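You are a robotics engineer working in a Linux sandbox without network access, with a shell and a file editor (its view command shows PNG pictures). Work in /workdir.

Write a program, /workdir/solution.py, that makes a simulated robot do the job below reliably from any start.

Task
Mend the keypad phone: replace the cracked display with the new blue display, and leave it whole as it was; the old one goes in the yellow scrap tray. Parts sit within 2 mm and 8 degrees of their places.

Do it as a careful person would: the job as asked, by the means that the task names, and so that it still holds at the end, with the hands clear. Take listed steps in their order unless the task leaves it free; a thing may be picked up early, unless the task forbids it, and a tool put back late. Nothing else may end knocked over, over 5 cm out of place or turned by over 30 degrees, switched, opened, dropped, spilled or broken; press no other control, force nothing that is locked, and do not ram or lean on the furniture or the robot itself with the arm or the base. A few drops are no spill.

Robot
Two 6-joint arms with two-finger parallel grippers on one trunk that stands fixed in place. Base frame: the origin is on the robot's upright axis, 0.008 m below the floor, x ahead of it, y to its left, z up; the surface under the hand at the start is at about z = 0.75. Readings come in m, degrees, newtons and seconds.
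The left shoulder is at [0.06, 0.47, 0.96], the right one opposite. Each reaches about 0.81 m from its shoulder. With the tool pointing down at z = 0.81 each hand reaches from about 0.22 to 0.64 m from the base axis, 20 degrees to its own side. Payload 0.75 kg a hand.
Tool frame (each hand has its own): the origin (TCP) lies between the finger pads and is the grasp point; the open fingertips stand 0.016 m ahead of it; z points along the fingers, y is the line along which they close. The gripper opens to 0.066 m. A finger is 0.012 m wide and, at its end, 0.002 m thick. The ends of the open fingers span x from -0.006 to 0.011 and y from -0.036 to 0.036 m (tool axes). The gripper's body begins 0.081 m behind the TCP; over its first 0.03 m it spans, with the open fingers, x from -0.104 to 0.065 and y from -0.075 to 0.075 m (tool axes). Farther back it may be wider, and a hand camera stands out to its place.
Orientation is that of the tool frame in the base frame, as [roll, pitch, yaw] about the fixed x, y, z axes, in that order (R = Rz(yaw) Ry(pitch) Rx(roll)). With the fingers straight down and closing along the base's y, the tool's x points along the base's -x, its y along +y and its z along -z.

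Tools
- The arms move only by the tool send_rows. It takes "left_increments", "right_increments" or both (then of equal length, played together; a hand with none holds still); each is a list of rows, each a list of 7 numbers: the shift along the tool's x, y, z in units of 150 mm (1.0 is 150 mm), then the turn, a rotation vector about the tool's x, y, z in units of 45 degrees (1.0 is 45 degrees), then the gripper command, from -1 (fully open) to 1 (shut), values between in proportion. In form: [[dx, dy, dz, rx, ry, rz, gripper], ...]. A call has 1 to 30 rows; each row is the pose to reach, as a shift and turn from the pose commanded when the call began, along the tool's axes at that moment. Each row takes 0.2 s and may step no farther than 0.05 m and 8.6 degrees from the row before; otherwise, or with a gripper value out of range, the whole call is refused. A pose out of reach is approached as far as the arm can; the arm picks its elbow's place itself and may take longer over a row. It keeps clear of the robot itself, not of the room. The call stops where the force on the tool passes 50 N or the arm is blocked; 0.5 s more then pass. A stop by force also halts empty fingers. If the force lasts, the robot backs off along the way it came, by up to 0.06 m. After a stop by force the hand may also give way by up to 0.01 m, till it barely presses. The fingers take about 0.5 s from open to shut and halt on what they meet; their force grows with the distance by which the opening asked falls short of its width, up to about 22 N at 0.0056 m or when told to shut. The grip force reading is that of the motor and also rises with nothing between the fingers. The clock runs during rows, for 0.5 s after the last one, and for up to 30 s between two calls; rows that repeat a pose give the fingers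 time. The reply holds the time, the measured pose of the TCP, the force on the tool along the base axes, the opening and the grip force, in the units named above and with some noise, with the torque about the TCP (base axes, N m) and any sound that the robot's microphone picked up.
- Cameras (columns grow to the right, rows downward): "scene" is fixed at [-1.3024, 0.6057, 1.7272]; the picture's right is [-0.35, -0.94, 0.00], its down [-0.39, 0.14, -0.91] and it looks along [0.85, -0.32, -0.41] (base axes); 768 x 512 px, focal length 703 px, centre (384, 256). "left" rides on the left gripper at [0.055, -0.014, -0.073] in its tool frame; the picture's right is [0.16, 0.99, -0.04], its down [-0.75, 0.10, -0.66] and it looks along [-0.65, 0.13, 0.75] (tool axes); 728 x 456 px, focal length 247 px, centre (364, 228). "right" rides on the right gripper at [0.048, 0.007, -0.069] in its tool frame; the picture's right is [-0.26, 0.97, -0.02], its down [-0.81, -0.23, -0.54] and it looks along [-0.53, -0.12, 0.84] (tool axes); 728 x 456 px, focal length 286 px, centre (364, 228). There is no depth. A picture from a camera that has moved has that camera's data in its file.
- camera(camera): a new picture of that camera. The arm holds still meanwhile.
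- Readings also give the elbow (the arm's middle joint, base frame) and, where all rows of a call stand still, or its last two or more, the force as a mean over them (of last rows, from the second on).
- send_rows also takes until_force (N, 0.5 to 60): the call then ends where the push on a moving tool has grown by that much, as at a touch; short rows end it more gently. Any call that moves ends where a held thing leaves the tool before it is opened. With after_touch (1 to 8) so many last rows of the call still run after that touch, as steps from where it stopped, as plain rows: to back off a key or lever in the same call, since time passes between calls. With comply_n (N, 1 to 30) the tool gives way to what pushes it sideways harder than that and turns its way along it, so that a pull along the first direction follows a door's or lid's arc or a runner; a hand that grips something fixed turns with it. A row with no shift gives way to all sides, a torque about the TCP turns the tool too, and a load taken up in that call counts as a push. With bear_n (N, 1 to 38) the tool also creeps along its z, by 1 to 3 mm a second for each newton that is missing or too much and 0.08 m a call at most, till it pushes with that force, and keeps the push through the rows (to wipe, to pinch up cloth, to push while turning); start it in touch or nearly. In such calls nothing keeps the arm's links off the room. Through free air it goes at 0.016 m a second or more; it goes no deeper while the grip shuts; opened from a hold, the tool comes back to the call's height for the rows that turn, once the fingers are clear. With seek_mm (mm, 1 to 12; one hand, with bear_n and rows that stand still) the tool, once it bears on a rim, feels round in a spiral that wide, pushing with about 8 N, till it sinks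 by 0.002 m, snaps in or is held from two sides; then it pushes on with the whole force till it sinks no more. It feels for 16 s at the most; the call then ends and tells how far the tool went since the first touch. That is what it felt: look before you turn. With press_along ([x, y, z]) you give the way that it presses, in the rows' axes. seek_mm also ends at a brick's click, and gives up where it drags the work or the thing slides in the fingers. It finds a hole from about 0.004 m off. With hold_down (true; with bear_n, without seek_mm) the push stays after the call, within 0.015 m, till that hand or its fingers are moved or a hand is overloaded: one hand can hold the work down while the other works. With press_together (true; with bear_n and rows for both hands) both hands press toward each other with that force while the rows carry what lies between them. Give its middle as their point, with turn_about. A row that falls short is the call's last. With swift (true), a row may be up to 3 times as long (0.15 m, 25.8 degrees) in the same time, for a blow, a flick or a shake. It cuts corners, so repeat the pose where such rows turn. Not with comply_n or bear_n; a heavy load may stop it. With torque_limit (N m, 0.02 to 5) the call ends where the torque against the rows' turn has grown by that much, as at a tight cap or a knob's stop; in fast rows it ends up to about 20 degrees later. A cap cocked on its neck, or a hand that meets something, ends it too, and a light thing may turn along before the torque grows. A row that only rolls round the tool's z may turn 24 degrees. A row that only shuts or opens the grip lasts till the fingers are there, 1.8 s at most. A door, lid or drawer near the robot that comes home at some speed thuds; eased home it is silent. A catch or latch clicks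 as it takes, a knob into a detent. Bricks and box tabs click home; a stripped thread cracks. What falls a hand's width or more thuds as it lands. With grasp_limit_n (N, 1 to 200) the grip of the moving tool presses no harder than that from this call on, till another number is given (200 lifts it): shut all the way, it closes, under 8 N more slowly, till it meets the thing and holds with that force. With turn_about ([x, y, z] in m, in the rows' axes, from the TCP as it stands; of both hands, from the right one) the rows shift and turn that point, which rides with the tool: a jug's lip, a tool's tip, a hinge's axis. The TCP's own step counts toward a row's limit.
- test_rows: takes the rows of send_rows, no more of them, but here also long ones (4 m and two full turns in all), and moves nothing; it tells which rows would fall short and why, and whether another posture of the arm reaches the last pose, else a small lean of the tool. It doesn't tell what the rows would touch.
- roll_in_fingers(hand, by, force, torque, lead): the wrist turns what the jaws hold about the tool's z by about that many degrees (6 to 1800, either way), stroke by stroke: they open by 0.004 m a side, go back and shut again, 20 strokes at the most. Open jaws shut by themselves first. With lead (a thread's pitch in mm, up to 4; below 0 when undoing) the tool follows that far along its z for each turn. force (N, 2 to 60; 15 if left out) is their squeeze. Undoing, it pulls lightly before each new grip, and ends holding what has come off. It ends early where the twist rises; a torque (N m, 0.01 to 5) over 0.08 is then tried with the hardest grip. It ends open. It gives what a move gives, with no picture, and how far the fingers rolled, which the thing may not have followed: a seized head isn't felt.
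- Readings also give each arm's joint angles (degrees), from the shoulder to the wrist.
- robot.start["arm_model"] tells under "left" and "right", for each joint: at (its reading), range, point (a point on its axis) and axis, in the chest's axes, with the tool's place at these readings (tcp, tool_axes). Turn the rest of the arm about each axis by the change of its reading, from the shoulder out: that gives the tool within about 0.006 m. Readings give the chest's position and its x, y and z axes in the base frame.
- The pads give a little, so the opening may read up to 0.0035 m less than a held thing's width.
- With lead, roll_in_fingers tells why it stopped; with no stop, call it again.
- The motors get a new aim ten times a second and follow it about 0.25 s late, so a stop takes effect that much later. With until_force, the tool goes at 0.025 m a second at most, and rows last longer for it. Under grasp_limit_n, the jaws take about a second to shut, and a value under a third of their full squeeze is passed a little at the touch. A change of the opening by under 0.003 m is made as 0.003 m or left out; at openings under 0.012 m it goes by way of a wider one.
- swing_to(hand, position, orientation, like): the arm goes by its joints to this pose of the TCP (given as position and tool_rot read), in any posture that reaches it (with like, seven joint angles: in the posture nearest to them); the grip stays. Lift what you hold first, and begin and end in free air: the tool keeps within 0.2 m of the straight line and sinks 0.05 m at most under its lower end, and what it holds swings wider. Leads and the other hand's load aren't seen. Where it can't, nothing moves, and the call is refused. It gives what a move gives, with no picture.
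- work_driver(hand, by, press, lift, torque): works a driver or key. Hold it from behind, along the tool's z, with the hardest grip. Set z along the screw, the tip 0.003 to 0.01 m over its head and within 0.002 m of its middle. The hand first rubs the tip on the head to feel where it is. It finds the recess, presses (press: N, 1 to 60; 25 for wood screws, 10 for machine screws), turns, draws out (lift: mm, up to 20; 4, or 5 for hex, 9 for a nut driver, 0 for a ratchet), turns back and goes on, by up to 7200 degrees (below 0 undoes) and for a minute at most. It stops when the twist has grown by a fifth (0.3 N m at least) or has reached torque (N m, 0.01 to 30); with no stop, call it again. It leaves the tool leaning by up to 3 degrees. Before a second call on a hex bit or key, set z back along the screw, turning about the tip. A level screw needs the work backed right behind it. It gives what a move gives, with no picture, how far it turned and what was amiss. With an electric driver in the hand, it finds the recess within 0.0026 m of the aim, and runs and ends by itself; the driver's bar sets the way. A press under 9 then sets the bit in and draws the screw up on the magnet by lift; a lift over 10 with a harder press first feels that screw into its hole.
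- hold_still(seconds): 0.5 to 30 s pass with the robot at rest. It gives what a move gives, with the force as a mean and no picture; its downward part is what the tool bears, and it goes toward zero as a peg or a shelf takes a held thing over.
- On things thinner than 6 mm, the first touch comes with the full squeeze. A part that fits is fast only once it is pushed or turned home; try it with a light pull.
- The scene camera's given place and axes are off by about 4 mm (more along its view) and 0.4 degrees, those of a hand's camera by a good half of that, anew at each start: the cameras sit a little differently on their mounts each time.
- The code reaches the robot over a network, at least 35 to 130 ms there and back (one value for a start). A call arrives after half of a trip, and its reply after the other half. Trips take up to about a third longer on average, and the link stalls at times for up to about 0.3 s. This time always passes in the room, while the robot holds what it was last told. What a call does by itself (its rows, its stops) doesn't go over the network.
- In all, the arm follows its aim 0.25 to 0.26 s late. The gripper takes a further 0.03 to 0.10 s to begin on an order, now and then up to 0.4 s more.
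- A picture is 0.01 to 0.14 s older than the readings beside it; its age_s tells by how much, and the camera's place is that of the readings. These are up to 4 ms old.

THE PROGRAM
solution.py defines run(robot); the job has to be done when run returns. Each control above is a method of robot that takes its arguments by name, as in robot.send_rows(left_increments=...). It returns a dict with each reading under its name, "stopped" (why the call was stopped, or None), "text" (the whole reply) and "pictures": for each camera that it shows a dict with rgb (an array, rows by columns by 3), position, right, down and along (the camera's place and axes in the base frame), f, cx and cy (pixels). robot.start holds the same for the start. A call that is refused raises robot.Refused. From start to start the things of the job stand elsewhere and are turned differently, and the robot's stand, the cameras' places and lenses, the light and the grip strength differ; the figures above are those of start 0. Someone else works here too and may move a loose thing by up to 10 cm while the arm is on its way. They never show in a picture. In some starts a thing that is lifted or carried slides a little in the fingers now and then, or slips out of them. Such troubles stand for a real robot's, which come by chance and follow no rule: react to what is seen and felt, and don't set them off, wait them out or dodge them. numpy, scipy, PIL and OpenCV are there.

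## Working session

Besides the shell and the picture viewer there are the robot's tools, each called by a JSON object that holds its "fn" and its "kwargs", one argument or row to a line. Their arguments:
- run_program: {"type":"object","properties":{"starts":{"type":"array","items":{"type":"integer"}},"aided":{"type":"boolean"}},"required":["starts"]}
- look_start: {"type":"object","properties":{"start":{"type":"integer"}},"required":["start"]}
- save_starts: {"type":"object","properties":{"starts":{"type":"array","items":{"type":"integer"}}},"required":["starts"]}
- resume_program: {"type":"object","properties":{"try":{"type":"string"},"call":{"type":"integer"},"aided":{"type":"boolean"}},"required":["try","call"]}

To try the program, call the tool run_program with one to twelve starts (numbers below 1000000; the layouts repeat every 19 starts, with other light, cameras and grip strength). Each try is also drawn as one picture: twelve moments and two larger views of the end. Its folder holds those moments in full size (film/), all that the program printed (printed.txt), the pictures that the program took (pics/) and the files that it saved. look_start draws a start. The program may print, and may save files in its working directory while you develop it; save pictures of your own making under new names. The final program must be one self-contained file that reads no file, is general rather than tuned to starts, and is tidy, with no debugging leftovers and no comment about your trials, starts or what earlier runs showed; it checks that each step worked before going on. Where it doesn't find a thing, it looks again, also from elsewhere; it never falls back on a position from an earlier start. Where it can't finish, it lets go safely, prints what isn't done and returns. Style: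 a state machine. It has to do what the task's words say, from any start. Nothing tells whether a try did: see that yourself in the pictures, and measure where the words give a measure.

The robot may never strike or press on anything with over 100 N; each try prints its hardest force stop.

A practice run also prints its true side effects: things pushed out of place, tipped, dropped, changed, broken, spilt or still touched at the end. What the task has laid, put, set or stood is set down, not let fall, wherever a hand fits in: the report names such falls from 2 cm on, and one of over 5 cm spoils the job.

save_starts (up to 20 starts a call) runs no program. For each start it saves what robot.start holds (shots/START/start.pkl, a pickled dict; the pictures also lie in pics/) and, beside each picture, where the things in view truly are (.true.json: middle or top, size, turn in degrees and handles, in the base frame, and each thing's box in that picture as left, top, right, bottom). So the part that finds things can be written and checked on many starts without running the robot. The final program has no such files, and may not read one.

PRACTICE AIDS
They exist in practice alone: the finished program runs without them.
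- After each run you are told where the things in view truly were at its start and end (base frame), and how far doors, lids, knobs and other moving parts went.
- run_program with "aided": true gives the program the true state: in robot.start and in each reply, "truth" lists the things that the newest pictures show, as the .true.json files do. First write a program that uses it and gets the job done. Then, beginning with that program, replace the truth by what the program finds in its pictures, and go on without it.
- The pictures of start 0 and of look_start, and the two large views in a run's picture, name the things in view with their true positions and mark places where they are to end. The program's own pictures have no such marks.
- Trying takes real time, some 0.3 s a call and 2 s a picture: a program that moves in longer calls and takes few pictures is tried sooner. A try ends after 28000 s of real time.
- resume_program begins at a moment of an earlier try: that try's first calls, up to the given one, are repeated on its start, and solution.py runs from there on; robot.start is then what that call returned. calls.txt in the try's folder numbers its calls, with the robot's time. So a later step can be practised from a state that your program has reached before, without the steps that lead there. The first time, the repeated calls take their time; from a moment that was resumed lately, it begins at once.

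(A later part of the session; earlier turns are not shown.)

```bash
cd /workdir && cat src/a_geom.py src/b_shapes.py src/c_things.py
```

```text
import copy
import itertools

import cv2
import numpy as np
from scipy.spatial.transform import Rotation

MM = 0.001
DEG = np.pi / 180


class Setback(Exception):
    """A step did not work out, but may be tried again."""


# ---------------------------------------------------------------- geometry
# Poses are 4 x 4 matrices; most helpers also take whole stacks of them.

inv = np.linalg.inv
norm = np.linalg.norm


def pose(axes=np.eye(3), origin=np.zeros(3)):
    axes, origin = np.asarray(axes, float), np.asarray(origin, float)
    out = np.zeros(np.broadcast_shapes(axes.shape[:-2], origin.shape[:-1]) + (4, 4))
    out[..., :3, :3], out[..., :3, 3], out[..., 3, 3] = axes, origin, 1
    return out


def rotation(vector):
    vector = np.asarray(vector, float)
    return Rotation.from_rotvec(vector.reshape(-1, 3)).as_matrix().reshape(vector.shape + (3,))


def square_axes(rows):
    return Rotation.from_matrix(np.array(rows, float).T).as_matrix()


def shift(x=0.0, y=0.0, z=0.0):
    return pose(origin=[x, y, z])


def spin(x=0.0, y=0.0, z=0.0):
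    return pose(rotation([x, y, z]))


def origin_of(frame):
    return frame[..., :3, 3]


def yaw_of(frame):
    return np.arctan2(frame[1, 0], frame[0, 0])


def tilt_of(frame):
    return np.arccos(np.clip(frame[2, 2], -1, 1))


def levelled(frame):
    return shift(*origin_of(frame)) @ spin(z=yaw_of(frame))


def carried(frame, points):
    return points @ np.swapaxes(frame[..., :3, :3], -1, -2) + frame[..., None, :3, 3]


def nudged(frame, step):
    """The frame shifted by step[:3] and turned about its own origin by step[3:]."""
    return pose(rotation(step[..., 3:]) @ frame[..., :3, :3], origin_of(frame) + step[..., :3])


def gap(start, goal):
    """The step that nudges start onto goal."""
    turn = Rotation.from_matrix(goal[:3, :3] @ start[:3, :3].T).as_rotvec()
    return np.concatenate([origin_of(goal) - origin_of(start), turn])


def wrapped(angle):
    return (angle + np.pi) % (2 * np.pi) - np.pi


def robust_fit(misses, values, spread, width, rounds):
    """Values that bring misses(values), in pixels, near zero.

    Misses far beyond width are ignored; each value is expected within its spread of zero.
    """
    for _ in range(rounds):
        miss = misses(values)
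        slope = np.stack([(misses(values + 1e-3 * d) - miss) * 1e3 for d in np.diag(spread)])
        weighted = slope * 4 / (1 + (miss / width) ** 2) ** 2
        values = values - spread * np.linalg.solve(weighted @ slope.T + np.eye(len(values)),
                                                   weighted @ miss + values / spread)
    return values


# ---------------------------------------------------------------- what the things look like
# Proportions in nominal mm; the true size is measured anew each time. A thing's frame lies
# in the middle of its top, with x toward the earpiece and z up.

# Weights on log(red, green, blue) that rise from a mark's surroundings to the mark.
RED = (1.3, -1.3, 0.0)
GREEN = (-1.6, 1.6, 0.0)
BLUE = (-1.3, 0.0, 1.3)
GOLD = (1.3, 0.0, -1.3)
PALE = (2.4, -1.2, 0.0)
DARK = (-0.8, -0.8, -0.8)
BLACK = (1.0, -2.5, 0.0)


class Outline:
    """A rounded rectangle. With a wall it is a solid (> 0) or a hole (< 0) that deep."""

    def __init__(self, x, y, z, length, width, radius, hue, wall=0.0):
        angles = (np.arange(4)[:, None] + np.linspace(0, 1, 7)).ravel() * np.pi / 2
        outward = np.stack([np.cos(angles), np.sin(angles), 0 * angles], 1)
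        corners = np.repeat([(1, 1, 0), (-1, 1, 0), (-1, -1, 0), (1, -1, 0)], 7, axis=0)
        ring = corners * [length / 2 - radius, width / 2 - radius, 0] + radius * outward + [x, y, z]
        closed = np.hstack([ring, outward])[np.r_[:len(ring), 0]]
        way = np.r_[0, np.cumsum(norm(np.diff(closed[:, :3], axis=0), axis=1))]
        count = 2 * int(np.sqrt(length + width) * 2.2)
        stops = (np.arange(count) + 0.5) * way[-1] / count
        samples = np.stack([np.interp(stops, way, column) for column in closed.T], 1)
        self.points, self.outward = samples[:, :3] * MM, samples[:, 3:]
        self.ring, self.hue, self.wall = ring * MM, hue, wall * MM


def disc(x, y, z, radius, hue):
    return Outline(x, y, z, 2 * radius, 2 * radius, radius, hue)


def less(hue):
    return tuple(-weight for weight in hue)


class Shape:
    """Points along edges that show in a picture."""

    def __init__(self, points, along, hues, walls):
        self.points, self.along, self.hues, self.walls = points, along, hues, walls

    @classmethod
    def of(cls, outlines):
        counts = [len(o.points) for o in outlines]
        return cls(np.vstack([o.points for o in outlines]),
                   np.cross([0, 0, 1], np.vstack([o.outward for o in outlines])),
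                   np.repeat([o.hue for o in outlines], counts, axis=0),
                   np.repeat([o.wall for o in outlines], counts))

    def fields(self):
        return self.points, self.along, self.hues, self.walls

    def __add__(self, other):
        return Shape(*map(np.concatenate, zip(self.fields(), other.fields())))

    def __getitem__(self, chosen):
        return Shape(*(field[chosen] for field in self.fields()))

    def scaled(self, scale):
        return Shape(self.points * scale, self.along, self.hues, self.walls * scale[2])

    def moved(self, frame):
        return Shape(carried(frame, self.points), self.along @ frame[:3, :3].T, self.hues, self.walls)

    def seen_from(self, eye):
        """The edge points: at the foot of each wall that faces the eye, else at its top."""
        facing = np.sum((eye[..., None, :] - self.points) * np.cross(self.along, [0, 0, 1]), -1)
        return self.points - ((facing * self.walls > 0) * np.abs(self.walls))[..., None] * [0, 0, 1]


PLATE = Shape.of([Outline(0, 0, -11.3, 169.7, 105.2, 6.4, BLACK, 8.5)])
HOLDER = PLATE[np.abs(PLATE.points[:, 1]) > 36 * MM] + Shape.of(
    [disc(x, y, -9.7, 3.8, PALE) for x in (-75.7, 75.7) for y in (-43.4, 43.4)])
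KEYPAD_POCKET = Shape.of([Outline(-33.7, 0, 0, 50, 43.4, 0.5, GREEN, -2)] + [
    disc(x, y, -1.6, 2.5, RED) for x in (-15.6, -25.6, -34.2, -42.8, -51.4) for y in (-13.1, 0, 13.1)])
DISPLAY_POCKET = Shape.of([Outline(23.5, 0, 0, 46.8, 39, 0.5, GREEN, -2)])
DISPLAY_OUTLINES = [Outline(0, 0, 0, 46, 38, 1, PALE), Outline(-20, 0, 0, 4.8, 30.1, 0.3, GOLD)]
TABLE_LEVEL = -21.5 * MM
CLOSED_LEVEL = 10 * MM


class Part:
    """A loose part: its looks, size (length, width, height), place in the phone and depth of grasp."""

    def __init__(self, name, outlines, key, size, seat, depth):
        self.name, self.outlines, self.shape = name, outlines, Shape.of(outlines)
        self.key_hue, self.key_point = key[0], np.array(key[1]) * MM
        self.size, self.depth = np.array(size) * MM, depth * MM
        self.seat = shift(seat[0] * MM, 0, seat[1] * MM)
        self.frame = None

    def resize(self, scale):
        self.scale, self.shape = scale, self.shape.scaled(scale)
        self.key_point, self.size, self.depth = self.key_point * scale, self.size * scale, self.depth * scale[2]
        self.seat = shift(*origin_of(self.seat) * scale)


def make_parts():
    cover = Part("front cover",
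                 [Outline(0, 0, 0, 126, 51.6, 8.8, RED, 11),
                  Outline(25.7, 0, -0.7, 38.2, 35.6, 2.9, less(RED), -0.8),
                  Outline(-32.4, 0, -0.7, 44.7, 38.6, 2.1, less(RED), -0.8)],
                 key=(RED, (-2, 0, 0)), size=(126, 52, 10), seat=(0, 10), depth=6.5)
    keypad = Part("keypad",
                  [Outline(15.5, 13.1, 0, 7.9, 10.1, 2.6, GREEN), Outline(15.5, -13.1, 0, 7.9, 10.1, 2.6, RED),
                   Outline(-11.5, 0, 0, 5.3, 3.7, 1.5, DARK), Outline(-20, 0, 0, 5.3, 3.7, 1.8, DARK)],
                  key=(RED, (15.5, -13.1, 0)), size=(54, 42, 11), seat=(-31, 9.45), depth=7)
    clamp = Part("display clamp",
                 [Outline(0, 0, 0, 50.2, 44.2, 1.7, PALE), Outline(2.6, 0, 0, 38.5, 35.3, 0.5, less(PALE), -0.4),
                  Outline(29.4, 0, 1.2, 4, 13, 1.9, GOLD)],
                 key=(GOLD, (29.4, 0, 1.2)), size=(66, 44, 6), seat=(22.9, 6), depth=4)
    old = Part("cracked display", DISPLAY_OUTLINES,
               key=(GOLD, (-20, 0, 0)), size=(46, 38, 6), seat=(23.3, 4.5), depth=3)
    new = Part("new display", DISPLAY_OUTLINES + [Outline(3.2, 0, 0, 39, 36, 0.3, BLUE)],
               key=(GOLD, (-20, 0, 0)), size=(46, 38, 6), seat=(23.3, 4.5), depth=3)
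    return cover, keypad, clamp, old, new
```

```bash
cd /workdir && cat src/d_view.py
```

```text
# ---------------------------------------------------------------- pictures

class Sighting:
    """Where a shape was fitted, the share of it in view, and the share of that which matched."""

    def __init__(self, frame, in_view, matched):
        self.frame, self.in_view, self.matched = frame, in_view, matched

    def __bool__(self):
        return bool(self.in_view > 0.4 and self.matched > 0.55)


class View:
    """One picture of a hand camera."""

    def __init__(self, arm, picture):
        self.arm, self.opening = arm, arm.opening
        self.joints = arm.solve(camera_frame(picture) @ inv(arm.mount), arm.joints)
        self.rgb = cv2.GaussianBlur(np.asarray(picture["rgb"], np.float32), (0, 0), 0.6)
        self.log = np.log(self.rgb + 12)
        self.focal = picture["f"]
        self.centre = np.array([picture["cx"], picture["cy"]]) - 0.5
        self.refresh()

    def refresh(self):
        """Take over the arm's present calibration, and mask the fingers."""
        self.hand = self.arm.hand_at(self.joints)
        self.eye = self.hand @ self.arm.eye_in_hand()
        self.clear = np.zeros(self.rgb.shape[:2], np.float32)
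        self.clear[4:-4, 4:-4] = 1
        for side in (1, -1):
            self.cover(carried(self.hand, finger_corners(self.opening, side, 75 * MM)))

    def cover(self, points, clear=0):
        hull = cv2.convexHull(np.clip(self.project(points), -3000, 3000).astype(np.int32))
        cv2.fillConvexPoly(self.clear, hull, clear)
        cv2.polylines(self.clear, [hull], True, 0, 7)

    def project(self, points, eye=None):
        local = carried(inv(self.eye if eye is None else eye), points)
        return self.centre + self.focal * local[..., :2] / np.maximum(local[..., 2:], MM)

    def cast(self, pixels, height):
        """Where the rays through these pixels meet a level plane."""
        rays = np.c_[(pixels - self.centre) / self.focal, np.ones(len(pixels))] @ self.eye[:3, :3].T
        return origin_of(self.eye) + rays * (height - self.eye[2, 3]) / np.minimum(rays[:, 2:], -1e-3)

    @staticmethod
    def sample(image, pixels):
        flat = pixels.reshape(-1, 2).astype(np.float32)
        sheet = np.resize(flat, (len(flat) // 1024 + 1, 1024, 2))
        values = cv2.remap(image, sheet, None, cv2.INTER_LINEAR, borderMode=cv2.BORDER_REPLICATE)
        return values.reshape((-1,) + image.shape[2:])[:len(flat)].reshape(pixels.shape[:-1] + image.shape[2:])

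    def trace(self, shape, frame):
        """The shape's edge points, their pixels, and the outward direction at each."""
        eye = inv(frame) @ self.eye
        points = shape.seen_from(origin_of(eye))
        pixels = self.project(points, eye)
        along = self.project(points + shape.along * MM, eye) - pixels
        outward = along[..., ::-1] * [-1, 1] / (norm(along, axis=-1, keepdims=True) + 1e-9)
        return points, pixels, outward

    def likeness(self, shape, frames, slack):
        """For each frame, the mean contrast across the shape's edges, slack pixels to each side."""
        _, pixels, outward = self.trace(shape, frames)
        step = self.sample(self.log, pixels - slack * outward) - self.sample(self.log, pixels + slack * outward)
        contrast = np.clip(np.sum(step * shape.hues, -1), -0.3, 1)
        return np.where(self.sample(self.clear, pixels) > 0.5, contrast, 0.15).mean(-1)

    def edges(self, shape, frame, slack):
        """The true edges within slack pixels of the shape's, and how many of these are in view."""
        points, pixels, outward = self.trace(shape, frame)
        way = np.arange(-2 * slack - 6, 2 * slack + 7) / 2
        line = pixels[:, None] + way[:, None] * outward[:, None]
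        beside = outward[:, None, ::-1] * [-1, 1]
        colour = sum(self.sample(self.rgb, line + k * beside) for k in (-1, 0, 1)) / 3
        level = np.sum(np.log(colour + 12) * shape.hues[:, None], -1)
        step = (level[:, 3:-9] - level[:, 9:-3]) * (1 - 0.5 * (way[6:-6] / slack) ** 2)
        best = step.argmax(1) + 6
        near = colour[np.arange(len(best))[:, None], best[:, None] + np.arange(-5, 6)]
        change = np.sum((near[:, 2:] - near[:, :-2]) * (near[:, 8:9] - near[:, 2:3]), -1)
        change = np.maximum(change - 0.4 * change[:, 2:-2].max(1, keepdims=True), 0) + 1e-9
        offset = way[best] + change @ np.arange(-2, 2.5, 0.5) / change.sum(1)
        visible = self.sample(self.clear, pixels) > 0.99
        sharp = visible & (step.max(1) > 0.22)
        return Edges(self, points[sharp], (pixels + offset[:, None] * outward)[sharp], outward[sharp]), visible.sum()

    def fit(self, shape, guess, spread, slacks=(8, 5, 3, 2, 2)):
        """Fit a shape near a guess; spread holds the expected errors: across, in height, in tilt, in yaw."""
        spread = np.array(spread)[[0, 0, 1, 2, 2, 3]]
        step = np.zeros(6)
        for slack in slacks:
            edges, visible = self.edges(shape, nudged(guess, step), slack)
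            step = robust_fit(lambda s: edges.misses(inv(nudged(guess, s)) @ self.eye),
                              step, spread, slack ** 1.3 / 3, 3)
        frame = nudged(guess, step)
        hits = np.sum(np.abs(edges.misses(inv(frame) @ self.eye)) < 1)
        return Sighting(frame, visible / len(shape.points), hits / max(visible, 1))

    def search(self, shape, key, heights, near, radius, spread):
        """Look for a level shape. key is a hue and a point of the shape that has it."""
        hue, anchor = key
        pixels = np.argwhere((self.log @ np.float32(hue) > 0.55) & (self.clear > 0))[:, ::-1]
        turns = rotation(np.arange(0, 360, 5)[:, None] * [0, 0, DEG])
        order = np.argsort(np.arange(len(shape.points)) * 0.618034 % 1)
        leads = []
        for height in heights:
            spots = self.cast(pixels, height)
            spots = spots[norm(spots[:, :2] - near[:2], axis=1) < radius]
            if not len(spots):
                continue
            spots = spots[np.unique(np.round(spots / (3 * MM)), axis=0, return_index=True)[1]]
            spots = spots[np.argsort(norm(spots - origin_of(self.eye), axis=1))[:2000]]
            frames = pose(turns, spots[:, None] - turns @ anchor).reshape(-1, 4, 4)
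            for count, kept in ((10, 3000), (40, 200), (len(order), 1)):
                distance = norm(origin_of(frames) - origin_of(self.eye), axis=1)
                slack = np.maximum(2 * MM * self.focal / distance, 1.8)[:, None, None]
                score = self.likeness(shape[order[:count]], frames, slack)
                frames = frames[np.argsort(-score)[:kept]]
            leads.append((score.max(), frames[0]))
        leads.sort(key=lambda lead: -lead[0])
        found = [self.fit(shape, frame, spread, (5, 4, 3, 2, 2)) for _, frame in leads[:3]]
        return max(found, key=lambda s: (bool(s), s.matched * s.in_view ** 0.3), default=None)


class Edges:
    """Points of a shape, with the edges that were found for them in a view."""

    def __init__(self, view, points, pixels, outward):
        self.view, self.points, self.pixels, self.outward = view, points, pixels, outward

    def misses(self, eye, scale=1.0):
        return np.sum((self.view.project(self.points * scale, eye) - self.pixels) * self.outward, -1)


def camera_frame(picture):
    return pose(square_axes([picture["right"], picture["down"], picture["along"]]), picture["position"])


def finger_corners(opening, side, length):
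    """A finger's far, inner edge from above down to the tip, and its near, outer edge back up."""
    far, near, outer = np.array([(-4.9, -0.13, 0), (4.9, -0.13, 0), (4.9, 2.0, 0)]) * MM
    corners = np.array([far + np.multiply((-0.35, 0.095, -1), length), far, near,
                        outer, outer + np.multiply((0.205, 0.43, -1), length)])
    return (corners + [0, opening / 2, 0]) * [1, side, 1]


def finger_shape(opening):
    points, along = [], []
    for side in (1, -1):
        corners = finger_corners(opening, side, 20 * MM)
        for first in (0, 1, 3):
            edge = corners[first + 1] - corners[first]
            points += [corners[first] + share * edge for share in np.linspace(0.15, 0.85, 10)]
            along += [-side * edge / norm(edge)] * 10
    return Shape(np.array(points), np.array(along), np.tile(DARK, (60, 1)), np.zeros(60))
```

```bash
cd /workdir && cat src/e_arm.py src/g_job.py
```

```text
# ---------------------------------------------------------------- an arm

JOINTS = [0, 1, 3, 4, 5, 6]
FULL_OPENING = 0.066
TIP = shift(3.0 * MM, 0, 15.1 * MM)          # the hand's frame: between the very ends of the fingers
DOWN = spin(y=np.pi)
# Calibration: joint offsets, sag under gravity, and the camera's error on its mount.
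CALIBRATION_SPREAD = np.array([2 * DEG] * 6 + [1 * DEG] * 3 + [3 * MM] * 3 + [0.3 * DEG] * 3)
# A joint comes to rest DROOP off its aim, and short of it by PLAY in the direction it was going.
DROOP = np.radians([0, 0.4, -0.12, 0, 0.1, 0])
PLAY = np.radians([0.2, 0.85, 0.47, 0.2, 0.3, 0.35])
RUN_UP = np.radians([0.8, -2.5, -1.2, 1.0, 1.5, 1.5])


class Arm:
    """Kinematics, calibration and basic moves. Poses are those of the fingertips, as they truly are."""

    def __init__(self, robot, name):
        self.robot, self.name = robot, name
        start = robot.start
        model = start["arm_model"][name]
        chest = pose(square_axes(start["chest axes"]), start["chest position"])
        axes = np.array(model["axis"])[JOINTS] @ chest[:3, :3].T
        self.axes = axes / norm(axes, axis=1, keepdims=True)
        self.pivots = carried(chest, np.array(model["point"])[JOINTS])
        self.limits = np.radians(model["range"])[JOINTS]
        self.zero = np.radians(model["at"])[JOINTS]
        self.tool = chest @ pose(square_axes(model["tool_axes"]), model["tcp"])
        self.wrist = carried(inv(self.tool @ TIP), self.pivots[4:5])
        self.length = norm(self.pivots[2] - self.pivots[1]) + norm(self.pivots[4] - self.pivots[2])
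        self.calibration, self.base = np.zeros(15), np.eye(4)
        self.joints, self.sounds = self.zero, []
        self.read(start)
        self.aim, self.grip = self.joints, -1.0
        self.bias = np.zeros(6)
        self.mount = inv(self.forward(self.joints)) @ camera_frame(start["pictures"][name])

    # Kinematics

    def forward(self, joints):
        turns = rotation((joints - self.zero)[..., None] * self.axes)
        links = pose(turns, self.pivots - np.einsum("...ij,...j->...i", turns, self.pivots))
        tool = self.tool
        for joint in range(5, -1, -1):
            tool = links[..., joint, :, :] @ tool
        return tool

    def jacobian(self, joints):
        tools = self.forward(joints + 1e-5 * np.eye(7, 6))
        turns = Rotation.from_matrix(tools[:6, :3, :3] @ tools[6, :3, :3].T).as_rotvec()
        return np.hstack([origin_of(tools[:6]) - origin_of(tools[6]), turns]).T * 1e5

    def solve(self, tool, joints):
        for _ in range(30):
            error = gap(self.forward(joints), tool)
            if np.abs(error).max() < 1e-6:
                break
            slope = self.jacobian(joints)
            step = np.linalg.solve(slope.T @ slope + 1e-4 * np.eye(6), slope.T @ error)
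            joints = joints + step * min(1, 0.25 / (np.abs(step[:5]).max() + 1e-9))
        return np.append(joints[:5], wrapped(joints[5]))

    def sag(self, joints, calibration):
        levers = np.sin(np.cumsum(joints[..., [1, 2, 4]], -1))
        moments = levers @ [[0.7, 0, 0], [0.5, 1, 0], [0.1, 0.2, 1]]
        return calibration[:6] + (moments * calibration[6:9]) @ np.eye(6)[[1, 2, 4]]

    def hand_at(self, joints):
        return self.base @ self.forward(joints + self.sag(joints, self.calibration)) @ TIP

    def joints_for(self, hand, near=None):
        near = self.joints if near is None else near
        true = self.solve(inv(self.base) @ hand @ inv(TIP), near)
        return true - self.sag(true - self.sag(true, self.calibration), self.calibration)

    def eye_in_hand(self, calibration=None):
        calibration = self.calibration if calibration is None else calibration
        return nudged(inv(TIP) @ self.mount, calibration[..., 9:])

    @property
    def hand(self):
        return self.hand_at(self.joints)

    @property
    def shoulder(self):
        return carried(self.base, self.pivots)[1]

    def spare_reach(self, hand):
        return self.length - norm(carried(hand, self.wrist)[..., 0, :] - self.shoulder, axis=-1)

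    # Talking to the robot

    def read(self, reply):
        name = self.name
        axes = Rotation.from_euler("xyz", reply[name + "_tool_rot"], degrees=True).as_matrix()
        self.joints = self.solve(pose(axes, reply[name + "_position"]),
                                 np.radians(reply[name + "_joint angles"])[JOINTS])
        self.force = np.array(reply[name + "_contact_force"])
        self.opening = reply[name + "_grip_width"]

    def look(self):
        return View(self, self.robot.camera(camera=self.name)["pictures"][self.name])

    def send(self, tools, aim):
        """Run through these tool poses, one a row; the last belongs to the joint angles aim."""
        last = self.forward(self.aim)
        for chunk in np.array_split(np.array(tools), (len(tools) + 21) // 22):
            steps = inv(last) @ chunk
            turns = Rotation.from_matrix(steps[:, :3, :3]).as_rotvec() / (45 * DEG)
            rows = np.c_[origin_of(steps) / 0.15, turns, np.full(len(steps), self.grip)]
            reply = self.robot.send_rows(**{self.name + "_increments": rows.tolist()})
            self.read(reply)
            self.sounds += [sound for sound in ("snap", "pop") if sound in str(reply.get("heard"))]
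            if reply["stopped"] or "out of reach" in reply["text"]:
                self.aim = self.joints
                raise Setback(f"the {self.name} arm was stopped: {reply['stopped'] or 'out of reach'}")
            last = chunk[-1]
        self.aim = aim

    # Moves

    def steer(self, *aims):
        self.send(self.forward(np.array(aims)), aims[-1])

    def glide(self, aim, pace):
        """Go straight to new joint aims, pace metres a row, turning the wrist the way its limits allow."""
        ends = origin_of(self.forward(np.array([self.aim, aim])))
        axes = self.forward(np.linspace(self.aim, aim, 21))[:, :3, :3]
        turn = 20 * Rotation.from_matrix(axes[1:] @ np.swapaxes(axes[:-1], 1, 2)).magnitude().max()
        count = int(max(norm(ends[1] - ends[0]) / pace, turn / (7 * DEG))) + 2
        tools = pose(self.forward(np.linspace(self.aim, aim, count))[:, :3, :3], np.linspace(*ends, count))
        self.send(list(tools[1:]) + [tools[-1]], aim)

    def go(self, hand, pace=0.03):
        """Go to a pose, to within a few mm."""
        if self.spare_reach(hand) < 5 * MM:
            raise Setback(f"the {self.name} arm can't reach there")
        goal = self.joints_for(hand)
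        aim = goal - DROOP + np.clip(goal - self.joints, -PLAY, PLAY)
        self.glide(np.clip(aim, self.limits[:, 0] + DEG, self.limits[:, 1] - DEG), pace)

    def settle(self, hand, tolerance, tries=8):
        """Come down onto a pose, with all joints running in the same way each time, until it is met."""
        goal = self.joints_for(hand)
        for attempt in range(tries):
            aim = goal - DROOP - PLAY * np.sign(RUN_UP) + self.bias
            if np.abs(aim - self.aim).max() > 1.5 * DEG:
                self.glide(aim + RUN_UP, 0.02)
            self.steer(*(aim + RUN_UP * share for share in np.r_[0.6, 1, np.linspace(1, 0, 9)]))
            self.bias += (goal - self.joints) * (0.6 if attempt == 0 else 0.35)
            miss = gap(self.hand, hand)
            if norm(miss[:2]) < tolerance * (1 + attempt / tries) and abs(miss[2]) < 1.5 * MM:
                break

    def set_fingers(self, opening):
        self.grip = float(np.clip(1 - 2 * opening / FULL_OPENING, -1, 1))
        self.steer(*[self.aim] * 4)

    def step_down(self, distance):
        self.steer(self.solve(shift(z=-distance) @ self.forward(self.aim), self.aim))

    def vantage(self, point, distance, yaw, lean=0.0, roll=0.0):
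        """A pose that shows the point between the fingertips; it leans back as far as reach demands."""
        eye = origin_of(self.eye_in_hand())
        ahead = eye + ([6 * MM, 0, 0] - eye) * (1 - distance / eye[2])
        hand = spin(z=yaw) @ spin(x=roll) @ spin(y=-lean) @ DOWN @ shift(*-ahead)
        axis = np.cross(point - self.shoulder, [0, 0, 1])
        for tilt in np.arange(0, 45, 2) * DEG:
            leaning = pose(rotation(axis / norm(axis) * tilt), point) @ hand
            if self.spare_reach(leaning) > 25 * MM:
                break
        return leaning

    # Calibration

    def finger_edges(self, views):
        """The open fingers' outline, which stands out in the mean of several views."""
        mean = copy.copy(views[0])
        mean.rgb = np.mean([view.rgb for view in views], axis=0)
        mean.log, mean.clear = np.log(mean.rgb + 12), np.ones_like(mean.clear)
        shape = finger_shape(mean.opening)
        offsets = np.array(list(itertools.product(range(-6, 7), range(-6, 7), range(-14, 15, 2)))) * MM
        frames = mean.eye @ pose(origin=offsets) @ inv(mean.eye) @ mean.hand
        guess = frames[mean.likeness(shape, frames, 2.0).argmax()]
        sighting = mean.fit(shape, guess, (3 * MM, 3 * MM, 0.4 * DEG, 0.4 * DEG), (3, 2, 2))
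        if not sighting:
            raise Setback(f"the {self.name} camera doesn't show its fingers clearly")
        return mean.edges(shape, sighting.frame, 2)[0]

    def calibrate(self, views, frames, shape, scale, scale_spread):
        """Adjust joints and camera until all views agree on one level shape. Gives its pose and scale."""
        edges = [view.edges(shape.scaled(scale), frame, 2)[0] for view, frame in zip(views, frames)]
        fingers = self.finger_edges(views)
        joints = np.array([view.joints for view in views])
        start = levelled(inv(self.base) @ frames[-1])

        def unpack(values):
            calibration, step, growth, wobble = np.split(values, [15, 19, 21])
            frame = nudged(start, np.r_[step[:3], 0, 0, step[3]])
            return calibration, frame, 1 + growth[[0, 0, 1]], wobble.reshape(-1, 6)

        def misses(values):
            calibration, frame, growth, wobble = unpack(values)
            eye = self.eye_in_hand(calibration)
            eyes = inv(frame) @ self.forward(joints + self.sag(joints, calibration) + wobble) @ TIP @ eye
            return np.concatenate([e.misses(at, growth) for e, at in zip(edges, eyes)] + [fingers.misses(eye)])

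        spread = np.r_[CALIBRATION_SPREAD, [0.1] * 4, [scale_spread] * 2, [0.06 * DEG] * joints.size]
        values = np.r_[self.calibration, np.zeros(len(spread) - 15)]
        for width in (200, 1):
            values = robust_fit(misses, values, spread, width, 3)
        if np.median(np.abs(misses(values))) > 0.6:
            raise Setback(f"the views of the {self.name} camera don't agree")
        self.calibration, frame, growth, self.wobble = unpack(values)
        self.residual = np.median(np.abs(misses(values)))
        self.base = np.eye(4)
        for view in views:
            view.refresh()
        return frame, scale * growth


# ---------------------------------------------------------------- the job

ROUGH = (15 * MM, 20 * MM, 3 * DEG, 10 * DEG)
CLOSE = (2 * MM, 2 * MM, 0.5 * DEG, 1 * DEG)
# Views of the closed phone for calibration: distance, yaw, lean and roll.
FAR_VIEWS = [(0.14, 0, 0, 0), (0.12, 40, 5, 0), (0.12, -40, 5, 0)]
NEAR_VIEWS = [(0.06, -60, 0, 0), (0.06, 0, 0, 14), (0.07, 0, 20, 0), (0.06, 0, 0, -14), (0.06, 60, 0, 0)]


class Job:
    def __init__(self, robot):
        self.robot = robot
        self.arms = [Arm(robot, "left"), Arm(robot, "right")]
        self.cover, self.keypad, self.clamp, self.old, self.new = self.parts = make_parts()
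        self.closed = HOLDER + self.cover.shape.moved(self.cover.seat) + self.keypad.shape.moved(self.keypad.seat)
        self.scale = np.array([0.97, 0.97, 0.88])
        self.high = min(arm.hand[2, 3] for arm in self.arms)
        self.phone = None

    def withdraw(self, arm):
        arm.go(shift(0.30, 0.75 * arm.shoulder[1], self.high) @ DOWN, pace=0.04)

    def sight_phone(self, view, heights, near, radius):
        return view.search(self.closed.scaled(self.scale), (RED, np.array([0, 0, CLOSED_LEVEL])),
                           heights, near, radius, ROUGH)

    def first_views(self):
        for arm in self.arms:
            yield View(arm, self.robot.start["pictures"][arm.name])
        for x, y in ((0.24, 0.05), (0.24, 0.16), (0.34, 0.05)):
            for arm, other in (self.arms, self.arms[::-1]):
                self.withdraw(other)
                arm.go(shift(x, np.sign(arm.shoulder[1]) * y, self.high) @ DOWN)
                yield arm.look()

    def find_phone(self):
        for view in self.first_views():
            sighting = self.sight_phone(view, self.high - np.arange(0.14, 0.40, 0.02), np.array([0.4, 0]), 0.35)
            if sighting:
                self.phone = levelled(sighting.frame)
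                self.arms.sort(key=lambda arm: norm(arm.shoulder - origin_of(self.phone)))
                self.main, self.helper = self.arms
                return
        raise Setback("the phone is not to be seen")

    def calibrate(self, arm, scale_spread):
        phone, views, frames = self.phone, [], []
        heading = np.arctan2(*(origin_of(phone) - arm.shoulder)[1::-1])
        for plan in (FAR_VIEWS, NEAR_VIEWS):
            for distance, yaw, lean, roll in plan:
                arm.go(arm.vantage(origin_of(phone), distance, heading / 3 + yaw * DEG, lean * DEG, roll * DEG))
                view = arm.look()
                sighting = view.fit(self.closed.scaled(self.scale), phone, ROUGH) or self.sight_phone(
                    view, phone[2, 3] + np.arange(-0.04, 0.06, 0.012), origin_of(phone), 0.1)
                if sighting:
                    views.append(view)
                    frames.append(sighting.frame)
                    phone = levelled(sighting.frame)
            if len(views) < len(plan) - 1:
                raise Setback(f"the {arm.name} camera lost sight of the phone")
            for _ in range(2):
                phone, self.scale = arm.calibrate(views, frames, self.closed, self.scale, scale_spread)
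                frames = [view.fit(self.closed.scaled(self.scale), phone, CLOSE).frame for view in views]
        return phone
```

```bash
cd /workdir && cat dev/hook.py dev/env.py dev/x2.py dev/x3.py dev/mont.py dev/crop.py
```

```text
# ======== DEV ONLY ========
import pickle, traceback, time
np.set_printoptions(precision=2, suppress=True, linewidth=200)
class Rec:
    def __init__(s,r): s.r=r; s.start=r.start; s.Refused=r.Refused; s.calls=[('start',{},s.slim(r.start))]; s.T={}; s.fits=[]; s.note(r.start); s.t0=time.time()
    def slim(s,rep): return {k:({c:{a:b for a,b in p.items() if a!='rgb'} for c,p in v.items()} if k=='pictures' else v) for k,v in rep.items()}
    def note(s,rep):
        if rep.get('pictures'):
            for t in rep.get('truth') or []: s.T[t['name']]=t
    def __getattr__(s,n):
        def f(**kw):
            rep=getattr(s.r,n)(**kw); s.calls.append((n,kw,s.slim(rep))); s.note(rep)
            if rep.get('heard') or rep.get('stopped'): print('      #%d'%(len(s.calls)-1),'heard',rep.get('heard'),'stopped',rep.get('stopped'))
            return rep
        return f
def fmt(g): return '['+' '.join(f'{x:.1f}' for x in g[:3]/MM)+' | '+' '.join(f'{x:.1f}' for x in g[3:]/DEG)+']'
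def truths(*names):
    for n,t in REC.T.items():
        if any(k in n for k in names): print('      truth',n,t['centre'],t['yaw'],t['tilt'],t['foot_top_z'])
_vi=View.__init__; _vf=View.fit
def vi(s,arm,p): _vi(s,arm,p); s.call=len(REC.calls)-1
def vf(s,shape,guess,spread,*a):
    r=_vf(s,shape,guess,spread,*a); REC.fits.append(dict(call=s.call,arm=s.arm.name,cal=s.arm.calibration,base=s.arm.base,opening=s.opening,joints=s.joints,shape=[np.float32(f) for f in shape.fields()],guess=guess,spread=spread,frame=r.frame,in_view=r.in_view,matched=r.matched,tag=getattr(shape,'tag',''))); return r
View.__init__=vi; View.fit=vf
def run(robot):
    global REC
    REC=Rec(robot); REC.extra={}
    try: main(REC)
    except Exception: traceback.print_exc(file=__import__('sys').stdout)
    print('calls',len(REC.calls),'pictures',sum(c[0]=='camera' for c in REC.calls),'real s',round(time.time()-REC.t0))
    pickle.dump(dict(calls=REC.calls,fits=REC.fits,**REC.extra),open('log.pkl','wb'))
import glob, pickle, json, time, sys, numpy as np, cv2
np.set_printoptions(precision=3, suppress=True, linewidth=200)
for _f in sorted(glob.glob('/workdir/src/[a-y]_*.py')): exec(compile(open(_f).read(),_f,'exec'))
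class Fake:
    class Refused(Exception): pass
    def __init__(s,start): s.start=start
def save(fn,ims,cols):
    ims=list(ims)
    while len(ims)%cols: ims.append(np.zeros_like(ims[0]))
    cv2.imwrite(fn,np.vstack([np.hstack(ims[i:i+cols]) for i in range(0,len(ims),cols)])[...,::-1])
def draw(v,items,size=500,margin=25,mask=True):
    """items: (shape, frame); crop around them, rotated 180"""
    P=[v.trace(s,f)[1] for s,f in items]; A=np.clip(np.vstack(P),0,[727,455]) if P else np.array([[150,0],[600,450]])
    c=(A.min(0)+A.max(0))/2; h=(A.max(0)-A.min(0)).max()/2+margin; k=size/2/h
    M=np.array([[-k,0,size/2+k*c[0]],[0,-k,size/2+k*c[1]]])
    im=255*(v.rgb/255)**0.75
    if mask: im[...,2]+=(1-v.clear)*50
    im=cv2.warpAffine(np.clip(im,0,255).astype(np.uint8),M,(size,size),flags=cv2.INTER_CUBIC)
    for p,col in zip(P,[(0,255,255),(255,0,255),(255,255,0),(0,0,255)]*3):
        for q in p@M[:,:2].T+M[:,2]:
            if abs(q).max()<3000: cv2.circle(im,(int(q[0]*16),int(q[1]*16)),14,col,-1,cv2.LINE_AA,4)
    return im
def label(im,t): cv2.putText(im,t,(3,14),0,0.5,(255,255,0),1,cv2.LINE_AA); return im
def shot(s):
    d=pickle.load(open(f'/workdir/shots/{s}/start.pkl','rb')); T={}
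    for f in glob.glob(f'/workdir/shots/{s}/pics/*.true.json'):
        j=json.load(open(f)); j=j if isinstance(j,list) else [v for v in j.values() if isinstance(v,list)][0]
        for t in j: T[t['name']]=t
    return d,T
def fmt(g): return ' '.join(f'{x:6.2f}' for x in np.r_[g[:3]/MM,g[3:]/DEG])
class Log:
    def __init__(s,run):
        s.dir=glob.glob(f'/workdir/runs/{run}')[0]; s.d=pickle.load(open(s.dir+'/log.pkl','rb')); s.calls=s.d['calls']; s.fits=s.d['fits']; s.start=s.calls[0][2]
        s.cams=[i for i,c in enumerate(s.calls) if c[0]=='camera']
    def file(s,i,h):
        fs=sorted([f for f in glob.glob(s.dir+'/pics/*.png') if '/000_' not in f],key=lambda f:int(f.split('/')[-1].split('_')[0]))
        return fs[s.cams.index(i)] if i else f'{s.dir}/pics/000_{h}.png'
    def picture(s,i,h):
        p=dict(s.calls[i][2]['pictures'][h]); p['rgb']=cv2.imread(s.file(i,h))[...,::-1]; return p
    def view(s,i,h=None,cal=True):
        h=h or s.calls[i][1]['camera']; a=Arm(Fake(s.start),h); a.read([c[2] for c in s.calls[:i+1] if h+'_position' in c[2]][-1])
        f=[f for f in s.fits if f['arm']==h]
        if cal and f: a.calibration=f[-1]['cal']; a.base=f[-1]['base']
        return View(a,s.picture(i,h))
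    def fitview(s,f):
        v=s.view(f['call'],f['arm']); v.arm.calibration=f['cal']; v.arm.base=f['base']; v.refresh(); return v,Shape(*[np.float64(x) for x in f['shape']])
    def truth(s,i):
        T={}
        for c in s.calls[:i+1]:
            if c[2].get('pictures'):
                for t in c[2].get('truth') or []: T[t['name']]=t
        return T
def joints_log(L,h):
    a=Arm(Fake(L.start),h); T=a.forward(a.joints); aim=a.joints; out=[]
    for i,(n,kw,rep) in enumerate(L.calls):
        if n!='send_rows' or h+'_increments' not in kw: continue
        r=np.array(kw[h+'_increments'][-1]); T=T@pose(rotation(r[3:6]*45*DEG),r[:3]*0.15); q0=a.joints; a.read(rep); aim=a.solve(T,a.joints)
        out.append((i,a.joints/DEG,(a.joints-q0)/DEG,(aim-a.joints)/DEG,a.force,len(kw[h+'_increments'])))
    return out
def main(robot):
    J=Job(robot); J.find_phone(); J.withdraw(J.helper); a=J.main
    J.phone=J.calibrate(a,0.1)
    print(a.name,'res',round(a.residual,3),len(a.wobble),'scale',(J.scale*100),REC.T['red front cover']['size'],'z',J.phone[2,3]/MM,REC.T['red front cover']['foot_top_z'])
    for p in J.parts: p.resize(J.scale)
    S=J.closed.scaled(J.scale); c=J.cover
    lean=next(l for l in np.arange(0,30,2)*DEG if a.spare_reach(J.phone@shift(0.024,0,0.0)@spin(y=-l)@DOWN)>0.03)
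    def G(z): return c.seat@shift(z=z+4.9*MM*np.sin(lean))@spin(y=-lean)@DOWN
    a.go(J.phone@G(0.04)); a.settle(J.phone@G(0.004),0.6*MM); ph=a.look().fit(S,J.phone,CLOSE).frame
    def st(t):
        v=a.look(); h=v.fit(HOLDER.scaled(J.scale),ph,(MM,MM,0.3*DEG,0.3*DEG)).frame
        print(t,fmt(gap(ph@G(-c.depth),a.hand)),a.force,*[p.name[-5:]+fmt(gap(h@p.seat,v.fit(p.shape,h@p.seat,(2*MM,2*MM,DEG,DEG)).frame)) for p in (c,J.keypad)])
    for k in range(12):
        dz=gap(ph@G(-c.depth),a.hand)[2]
        if dz<1.5*MM or a.force[2]>8: break
        a.step_down(min(dz,2*MM))
    st('at  '); a.steer(a.joints-DROOP); a.set_fingers(0); st('shut'); print(a.opening,c.size[1])
    a.steer(a.joints-DROOP); st('neut')
    for k in range(12):
        a.step_down(-3*MM); st('lift')
        if gap(ph@G(-c.depth),a.hand)[2]>4*MM: break
    a.go(ph@G(0.02),pace=0.005); a.look(); truths('body')
def main(robot):
    J=Job(robot); a=J.arms[1]; J.withdraw(J.arms[0])
    z=REC.T['red front cover']['centre'][2]+0.045
    T=shift(0.40,-0.04,z)@DOWN; a.go(shift(z=0.04)@T); a.settle(T,0.5*MM,3)
    def stat(n,E):
        E=np.array(E)/([MM]*3+[DEG]*3); C=E-E.mean(0); print(n,'mean',E.mean(0),'std',E.std(0),'ac',(C[1:]*C[:-1]).mean(0)/(C.var(0)+1e-9)); REC.extra[n]=E
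    for n,k in [('one',1),('four',4)]:
        E=[]
        for i in range(30): a.steer(*[a.aim]*k); E.append(gap(T,a.hand))
        stat(n,E)
    E=[]
    for i in range(12): a.read(robot.hold_still(seconds=0.5)); E.append(gap(T,a.hand))
    stat('still',E)
    for j,amp,n in [(0,0.6,6),(3,1.0,6),(4,1.0,6),(2,1.5,6),(1,1.5,6)]:
        q=a.aim.copy(); X=[]
        for s in np.r_[np.linspace(0,-2,2*n+1),np.linspace(-2,0,2*n+1)]:
            a.steer(q+np.eye(6)[j]*amp*s*DEG); X.append((a.aim-a.joints)[j]/DEG)
        print(j,np.array(X))
import sys
from PIL import Image, ImageDraw
# usage: mont.py out cols scale files...
out=sys.argv[1]; cols=int(sys.argv[2]); sc=float(sys.argv[3]); fs=sys.argv[4:]
W,H=int(728*sc),int(456*sc)
M=Image.new('RGB',(W*cols,H*((len(fs)+cols-1)//cols)))
for i,f in enumerate(fs):
    im=Image.open(f).convert('RGB')
    if 'scene' not in f and 'film' not in f: im=im.rotate(180)
    im=im.resize((W,H),Image.LANCZOS); ImageDraw.Draw(im).text((3,3),'/'.join(f.split('/')[-3::2]),fill=(255,255,0))
    M.paste(im,(W*(i%cols),H*(i//cols)))
M.save(out)
import sys, numpy as np, cv2
# crop.py out cols k w h file x y ...  (x,y = centre in the 180-rotated picture)
out=sys.argv[1]; cols=int(sys.argv[2]); k=float(sys.argv[3]); w=int(sys.argv[4]); h=int(sys.argv[5]); a=sys.argv[6:]; ims=[]
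for f,x,y in zip(a[::3],a[1::3],a[2::3]):
    im=cv2.imread(f)[::-1,::-1]; x=int(np.clip(int(x)-w//2,0,728-w)); y=int(np.clip(int(y)-h//2,0,456-h))
    ims.append(cv2.resize((255*(im[y:y+h,x:x+w]/255.)**0.75).astype(np.uint8),None,fx=k,fy=k,interpolation=cv2.INTER_CUBIC))
while len(ims)%cols: ims.append(ims[0]*0)
cv2.imwrite(out,np.vstack([np.hstack(ims[i:i+cols]) for i in range(0,len(ims),cols)]))
```

View /workdir/start0/pics/000_scene.png

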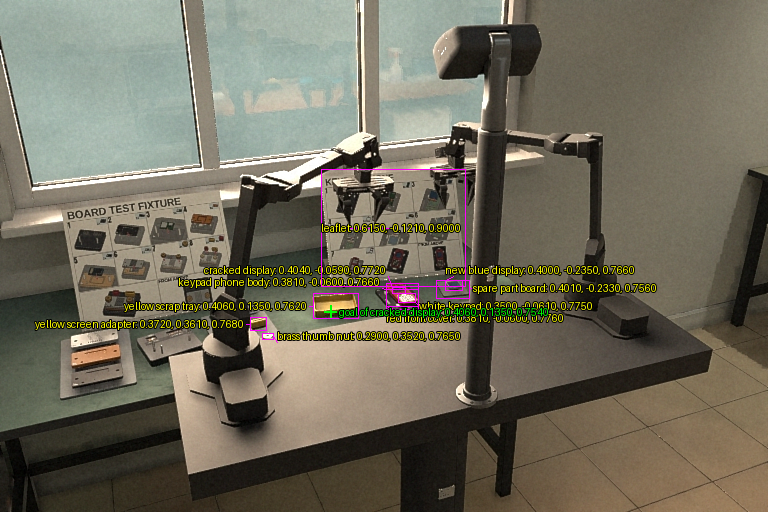

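```bash
cd /workdir && ls runs runs/010_start0 runs/010_start0/pics | head -150; cat dev/hack0.py; python dev/mont.py tmp/m0.png 2 1 shots/0/pics/*left.png shots/0/pics/*right.png shots/1/pics/*left.png shots/1/pics/*right.png
```

```text
runs:
002_start0
003_start0
003_start6
004_start0
004_start1
005_start0
005_start1
006_start0
007_start0
008_start0
008_start1
009_start0
010_start0
011_start0
012_start1
013_start1
014_start2
014_start3
014_start4
015_start2

runs/010_start0:
calls.txt
film
film.png
log.pkl
pics
printed.txt
solution.py

runs/010_start0/pics:
190_right.json
190_right.png
207_right.json
207_right.png
210_right.json
210_right.png
225_right.json
225_right.png
241_right.json
241_right.png
244_right.json
244_right.png
250_right.json
250_right.png
254_right.json
254_right.png
280_right.json
280_right.png
297_right.json
297_right.png
311_right.json
311_right.png
313_right.json
313_right.png
317_right.json
317_right.png
321_right.json
321_right.png
337_right.json
337_right.png
348_right.json
348_right.png
350_right.json
350_right.png
353_right.json
353_right.png
357_right.json
357_right.png
381_right.json
381_right.png
OFF=np.radians([0.5379,-0.2269,0.3133,0.1291,-1.5119,-0.0435]); TIP=np.array([0.003,0,0.0151])
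MODEL={'at': [40.63, 7.05, 0.0, 82.93, -0.02, 91.02, 40.43], 'point': [[0.06, -0.47, -0.048], [0.06, -0.47, 0.0], [0.06, -0.47, 0.0], [0.1328, -0.4075, 0.2904], [0.2846, -0.2773, 0.2905], [0.3604, -0.2122, 0.2905], [0.3591, -0.2134, 0.1858]], 'axis': [[0.0, 0.0, 1.0], [-0.6512, 0.7589, 0.0], [0.0, 0.0, 0.0], [-0.6512, 0.7589, 0.0], [0.7589, 0.6512, 0.0003], [-0.6512, 0.7589, -0.0003], [-0.013, -0.0116, -0.9998]], 'tcp': [0.3579, -0.2145, 0.0908], 'tool_axes': [[-0.9999, -0.0027, 0.0123], [-0.0029, 0.9999, -0.0115], [-0.0122, -0.0116, -0.9999]]}
K=Kin(MODEL,[0,0,0.96])
def qnow(H): return K.ik(H.p,H.R,np.radians(H.rep[H.n+'_joint angles'])[JN])
def tip(H):
    p,R,_,_=K.fk(qnow(H)+OFF); return p+R@TIP
def toread(H,t,R):
    p,R,_,_=K.fk(K.ik(np.array(t)-R@TIP,R,qnow(H))-OFF); return p,R
def go(H,t,R,**kw): return H.move(*toread(H,t,R),quiet=True,**kw)
def gw(w): return 1-2*w/0.066
def down(H,t,R,h=0.012,n=3):
    t=np.array(t); p,Rr=toread(H,t+[0,0,h],R); c=np.array([0,0,-0.004])
    for k in range(n):
        H.move(p+c+[0.004,-0.004,0.018],Rr,quiet=True); H.move(p+c,Rr,step=0.005,quiet=True); print('  hover err',((H.p-p)*1000).round(1))
        if np.linalg.norm((H.p-p)[:2])<0.0005: break
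        c+=p-H.p
    for k in range(6):
        dz=t[2]-tip(H)[2]
        if dz>-0.0003 or H.F[2]>7: break
        H.move(H.cp+[0,0,max(dz,-0.004)],step=0.002,quiet=True)
    print('  at',((tip(H)-t)*1000).round(1),H.F)
def show(rep,names=None):
    for t in rep['truth']:
        if any(k in t['name'] for k in names or ['display','cover','keypad','ear','speak']): print('   ',t['name'],t['centre'],t['size'],t['yaw'],t['tilt'],t['foot_top_z'])
def extra(rep): return [ v for k,v in rep.items() if k=='heard' or (k=='stopped' and v) or 'seek' in k or 'felt' in k]
def path(H,qs,**kw):
    rows=[]
    for q in qs:
        p,R=K.fk(q)[:2] if len(q)==6 else q; rows.append([float(x) for x in np.r_[H.cR.T@(p-H.cp)/0.15,Rot.from_matrix(H.cR.T@R).as_rotvec(degrees=True)/45,H.g]])
    H.take(H.r.send_rows(**{H.n+'_increments':rows},**kw)); H.cp=p; H.cR=R; return H.rep
def hover(H,t,R,n=6,tol=0.0005):
    t=np.array(t); p,Rr=toread(H,t,R); d=np.radians([0.8,-2.5,-1.2,1,1.5,1.5])
    if not hasattr(H,'c'): H.c=np.array([-0.001,0,-0.003,0,0,0]); H.k=0
    for k in range(n):
        q=K.ik(p+H.c[:3],Rot.from_rotvec(H.c[3:]).as_matrix()@Rr,qnow(H)); path(H,[q+d*x for x in [1,1]+[j/8 for j in range(7,-1,-1)]])
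        e=np.r_[p-H.p,Rot.from_matrix(Rr@H.R.T).as_rotvec()]; H.k+=1; H.c+=e*max(0.4,1/H.k)
        if np.linalg.norm(e[:2])<tol: break
    print('  hover',k+1,((tip(H)-t)*1000).round(1))
def press(H,ref,F=6,step=0.0015):
    for k in range(25):
        rep=H.move(H.cp-[0,0,step],quiet=True)
        if extra(rep): print('    ',((tip(H)-ref)*1000).round(1),H.F,extra(rep))
        if H.F[2]>F: break
    print('  press',((tip(H)-ref)*1000).round(1),H.F)
def wiggle(H,ref,r,n=12):
    c=H.cp.copy(); rep=path(H,[(c+r*np.array([np.cos(a),np.sin(a),0]),H.cR) for a in np.arange(n+1)*2*np.pi/n]+[(c,H.cR)])
    print('  wiggle',r,((tip(H)-ref)*1000).round(1),H.F,extra(rep))
STIFF=np.array([150,280,250,100,150,30.])
def push(H,ref,Fs):
    for F in Fs:
        q=qnow(H); rep=path(H,[q+K.jac(q)[:3].T@np.array(F)/STIFF]*2); print('  push',F,((tip(H)-ref)*1000).round(1),H.F,rep['right_torque'],extra(rep))
```

View /workdir/tmp/m0.png

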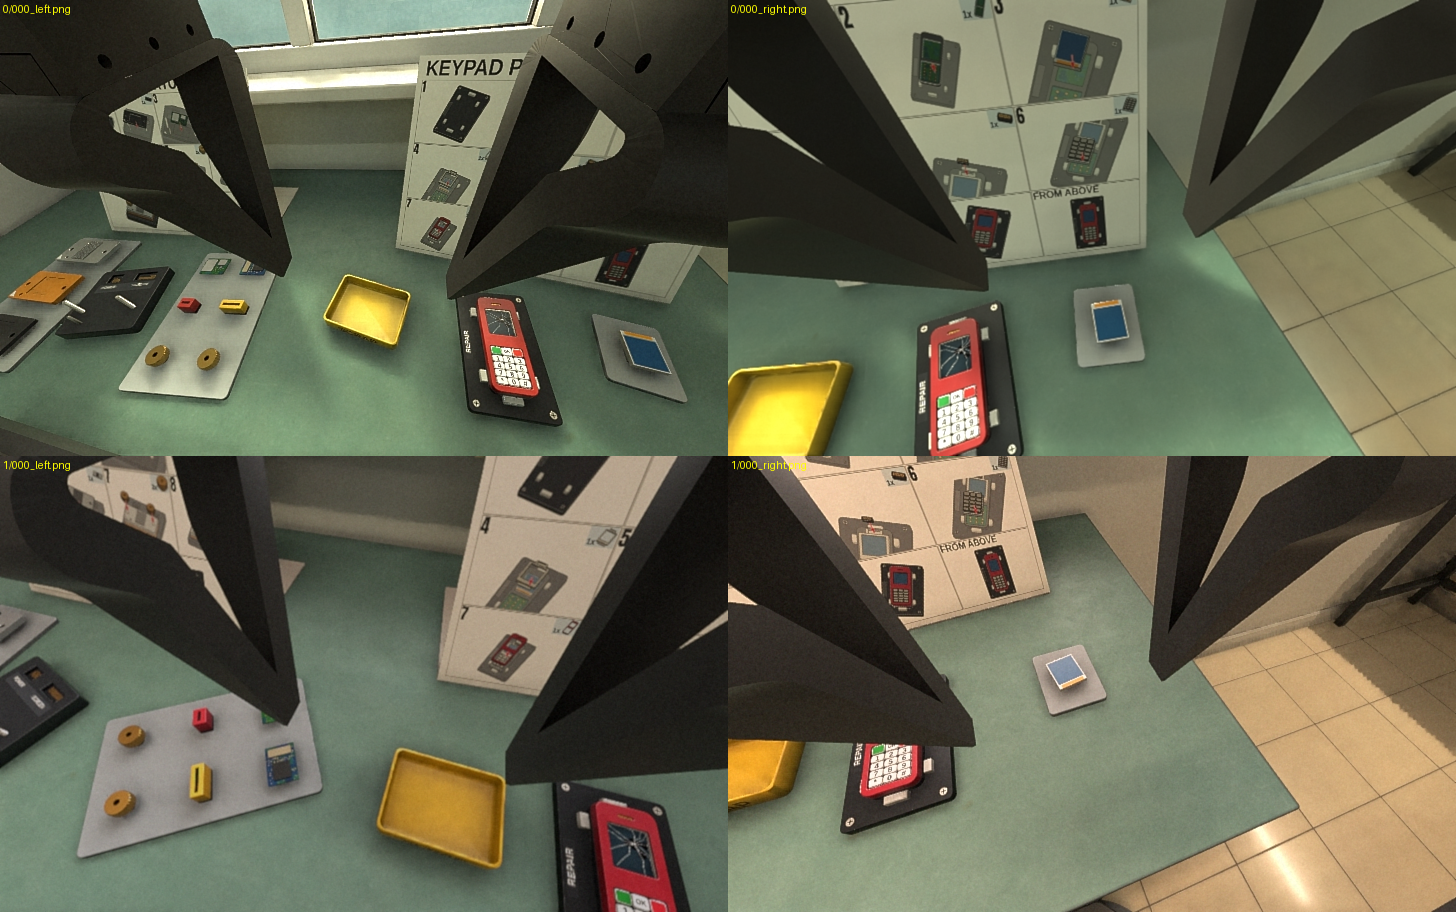

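```bash
cd /workdir && ls runs/00[679]_start0/pics/*.png | tr '\n' ' ' | sed 's#runs/##g; s#_start0/pics##g'; P=runs/010_start0/pics; python dev/mont.py tmp/m1.png 3 0.85 $P/207_right.png $P/225_right.png $P/241_right.png $P/254_right.png $P/280_right.png $P/297_right.png $P/321_right.png $P/337_right.png $P/348_right.png
```

```text
006/000_left.png 006/000_right.png 006/000_scene.png 006/014_right.png 006/016_right.png 006/028_right.png 006/038_right.png 006/042_right.png 006/044_right.png 006/046_right.png 006/049_right.png 006/051_right.png 006/054_right.png 006/056_right.png 007/069_right.png 007/072_right.png 007/083_right.png 007/093_right.png 007/097_right.png 007/100_right.png 007/113_right.png 007/115_right.png 007/126_right.png 007/136_right.png 007/140_right.png 007/143_right.png 007/156_right.png 007/159_right.png 007/169_right.png 007/179_right.png 007/183_right.png 007/185_right.png 009/185_right.png 009/203_right.png 009/217_right.png 009/228_right.png 009/245_right.png 
```

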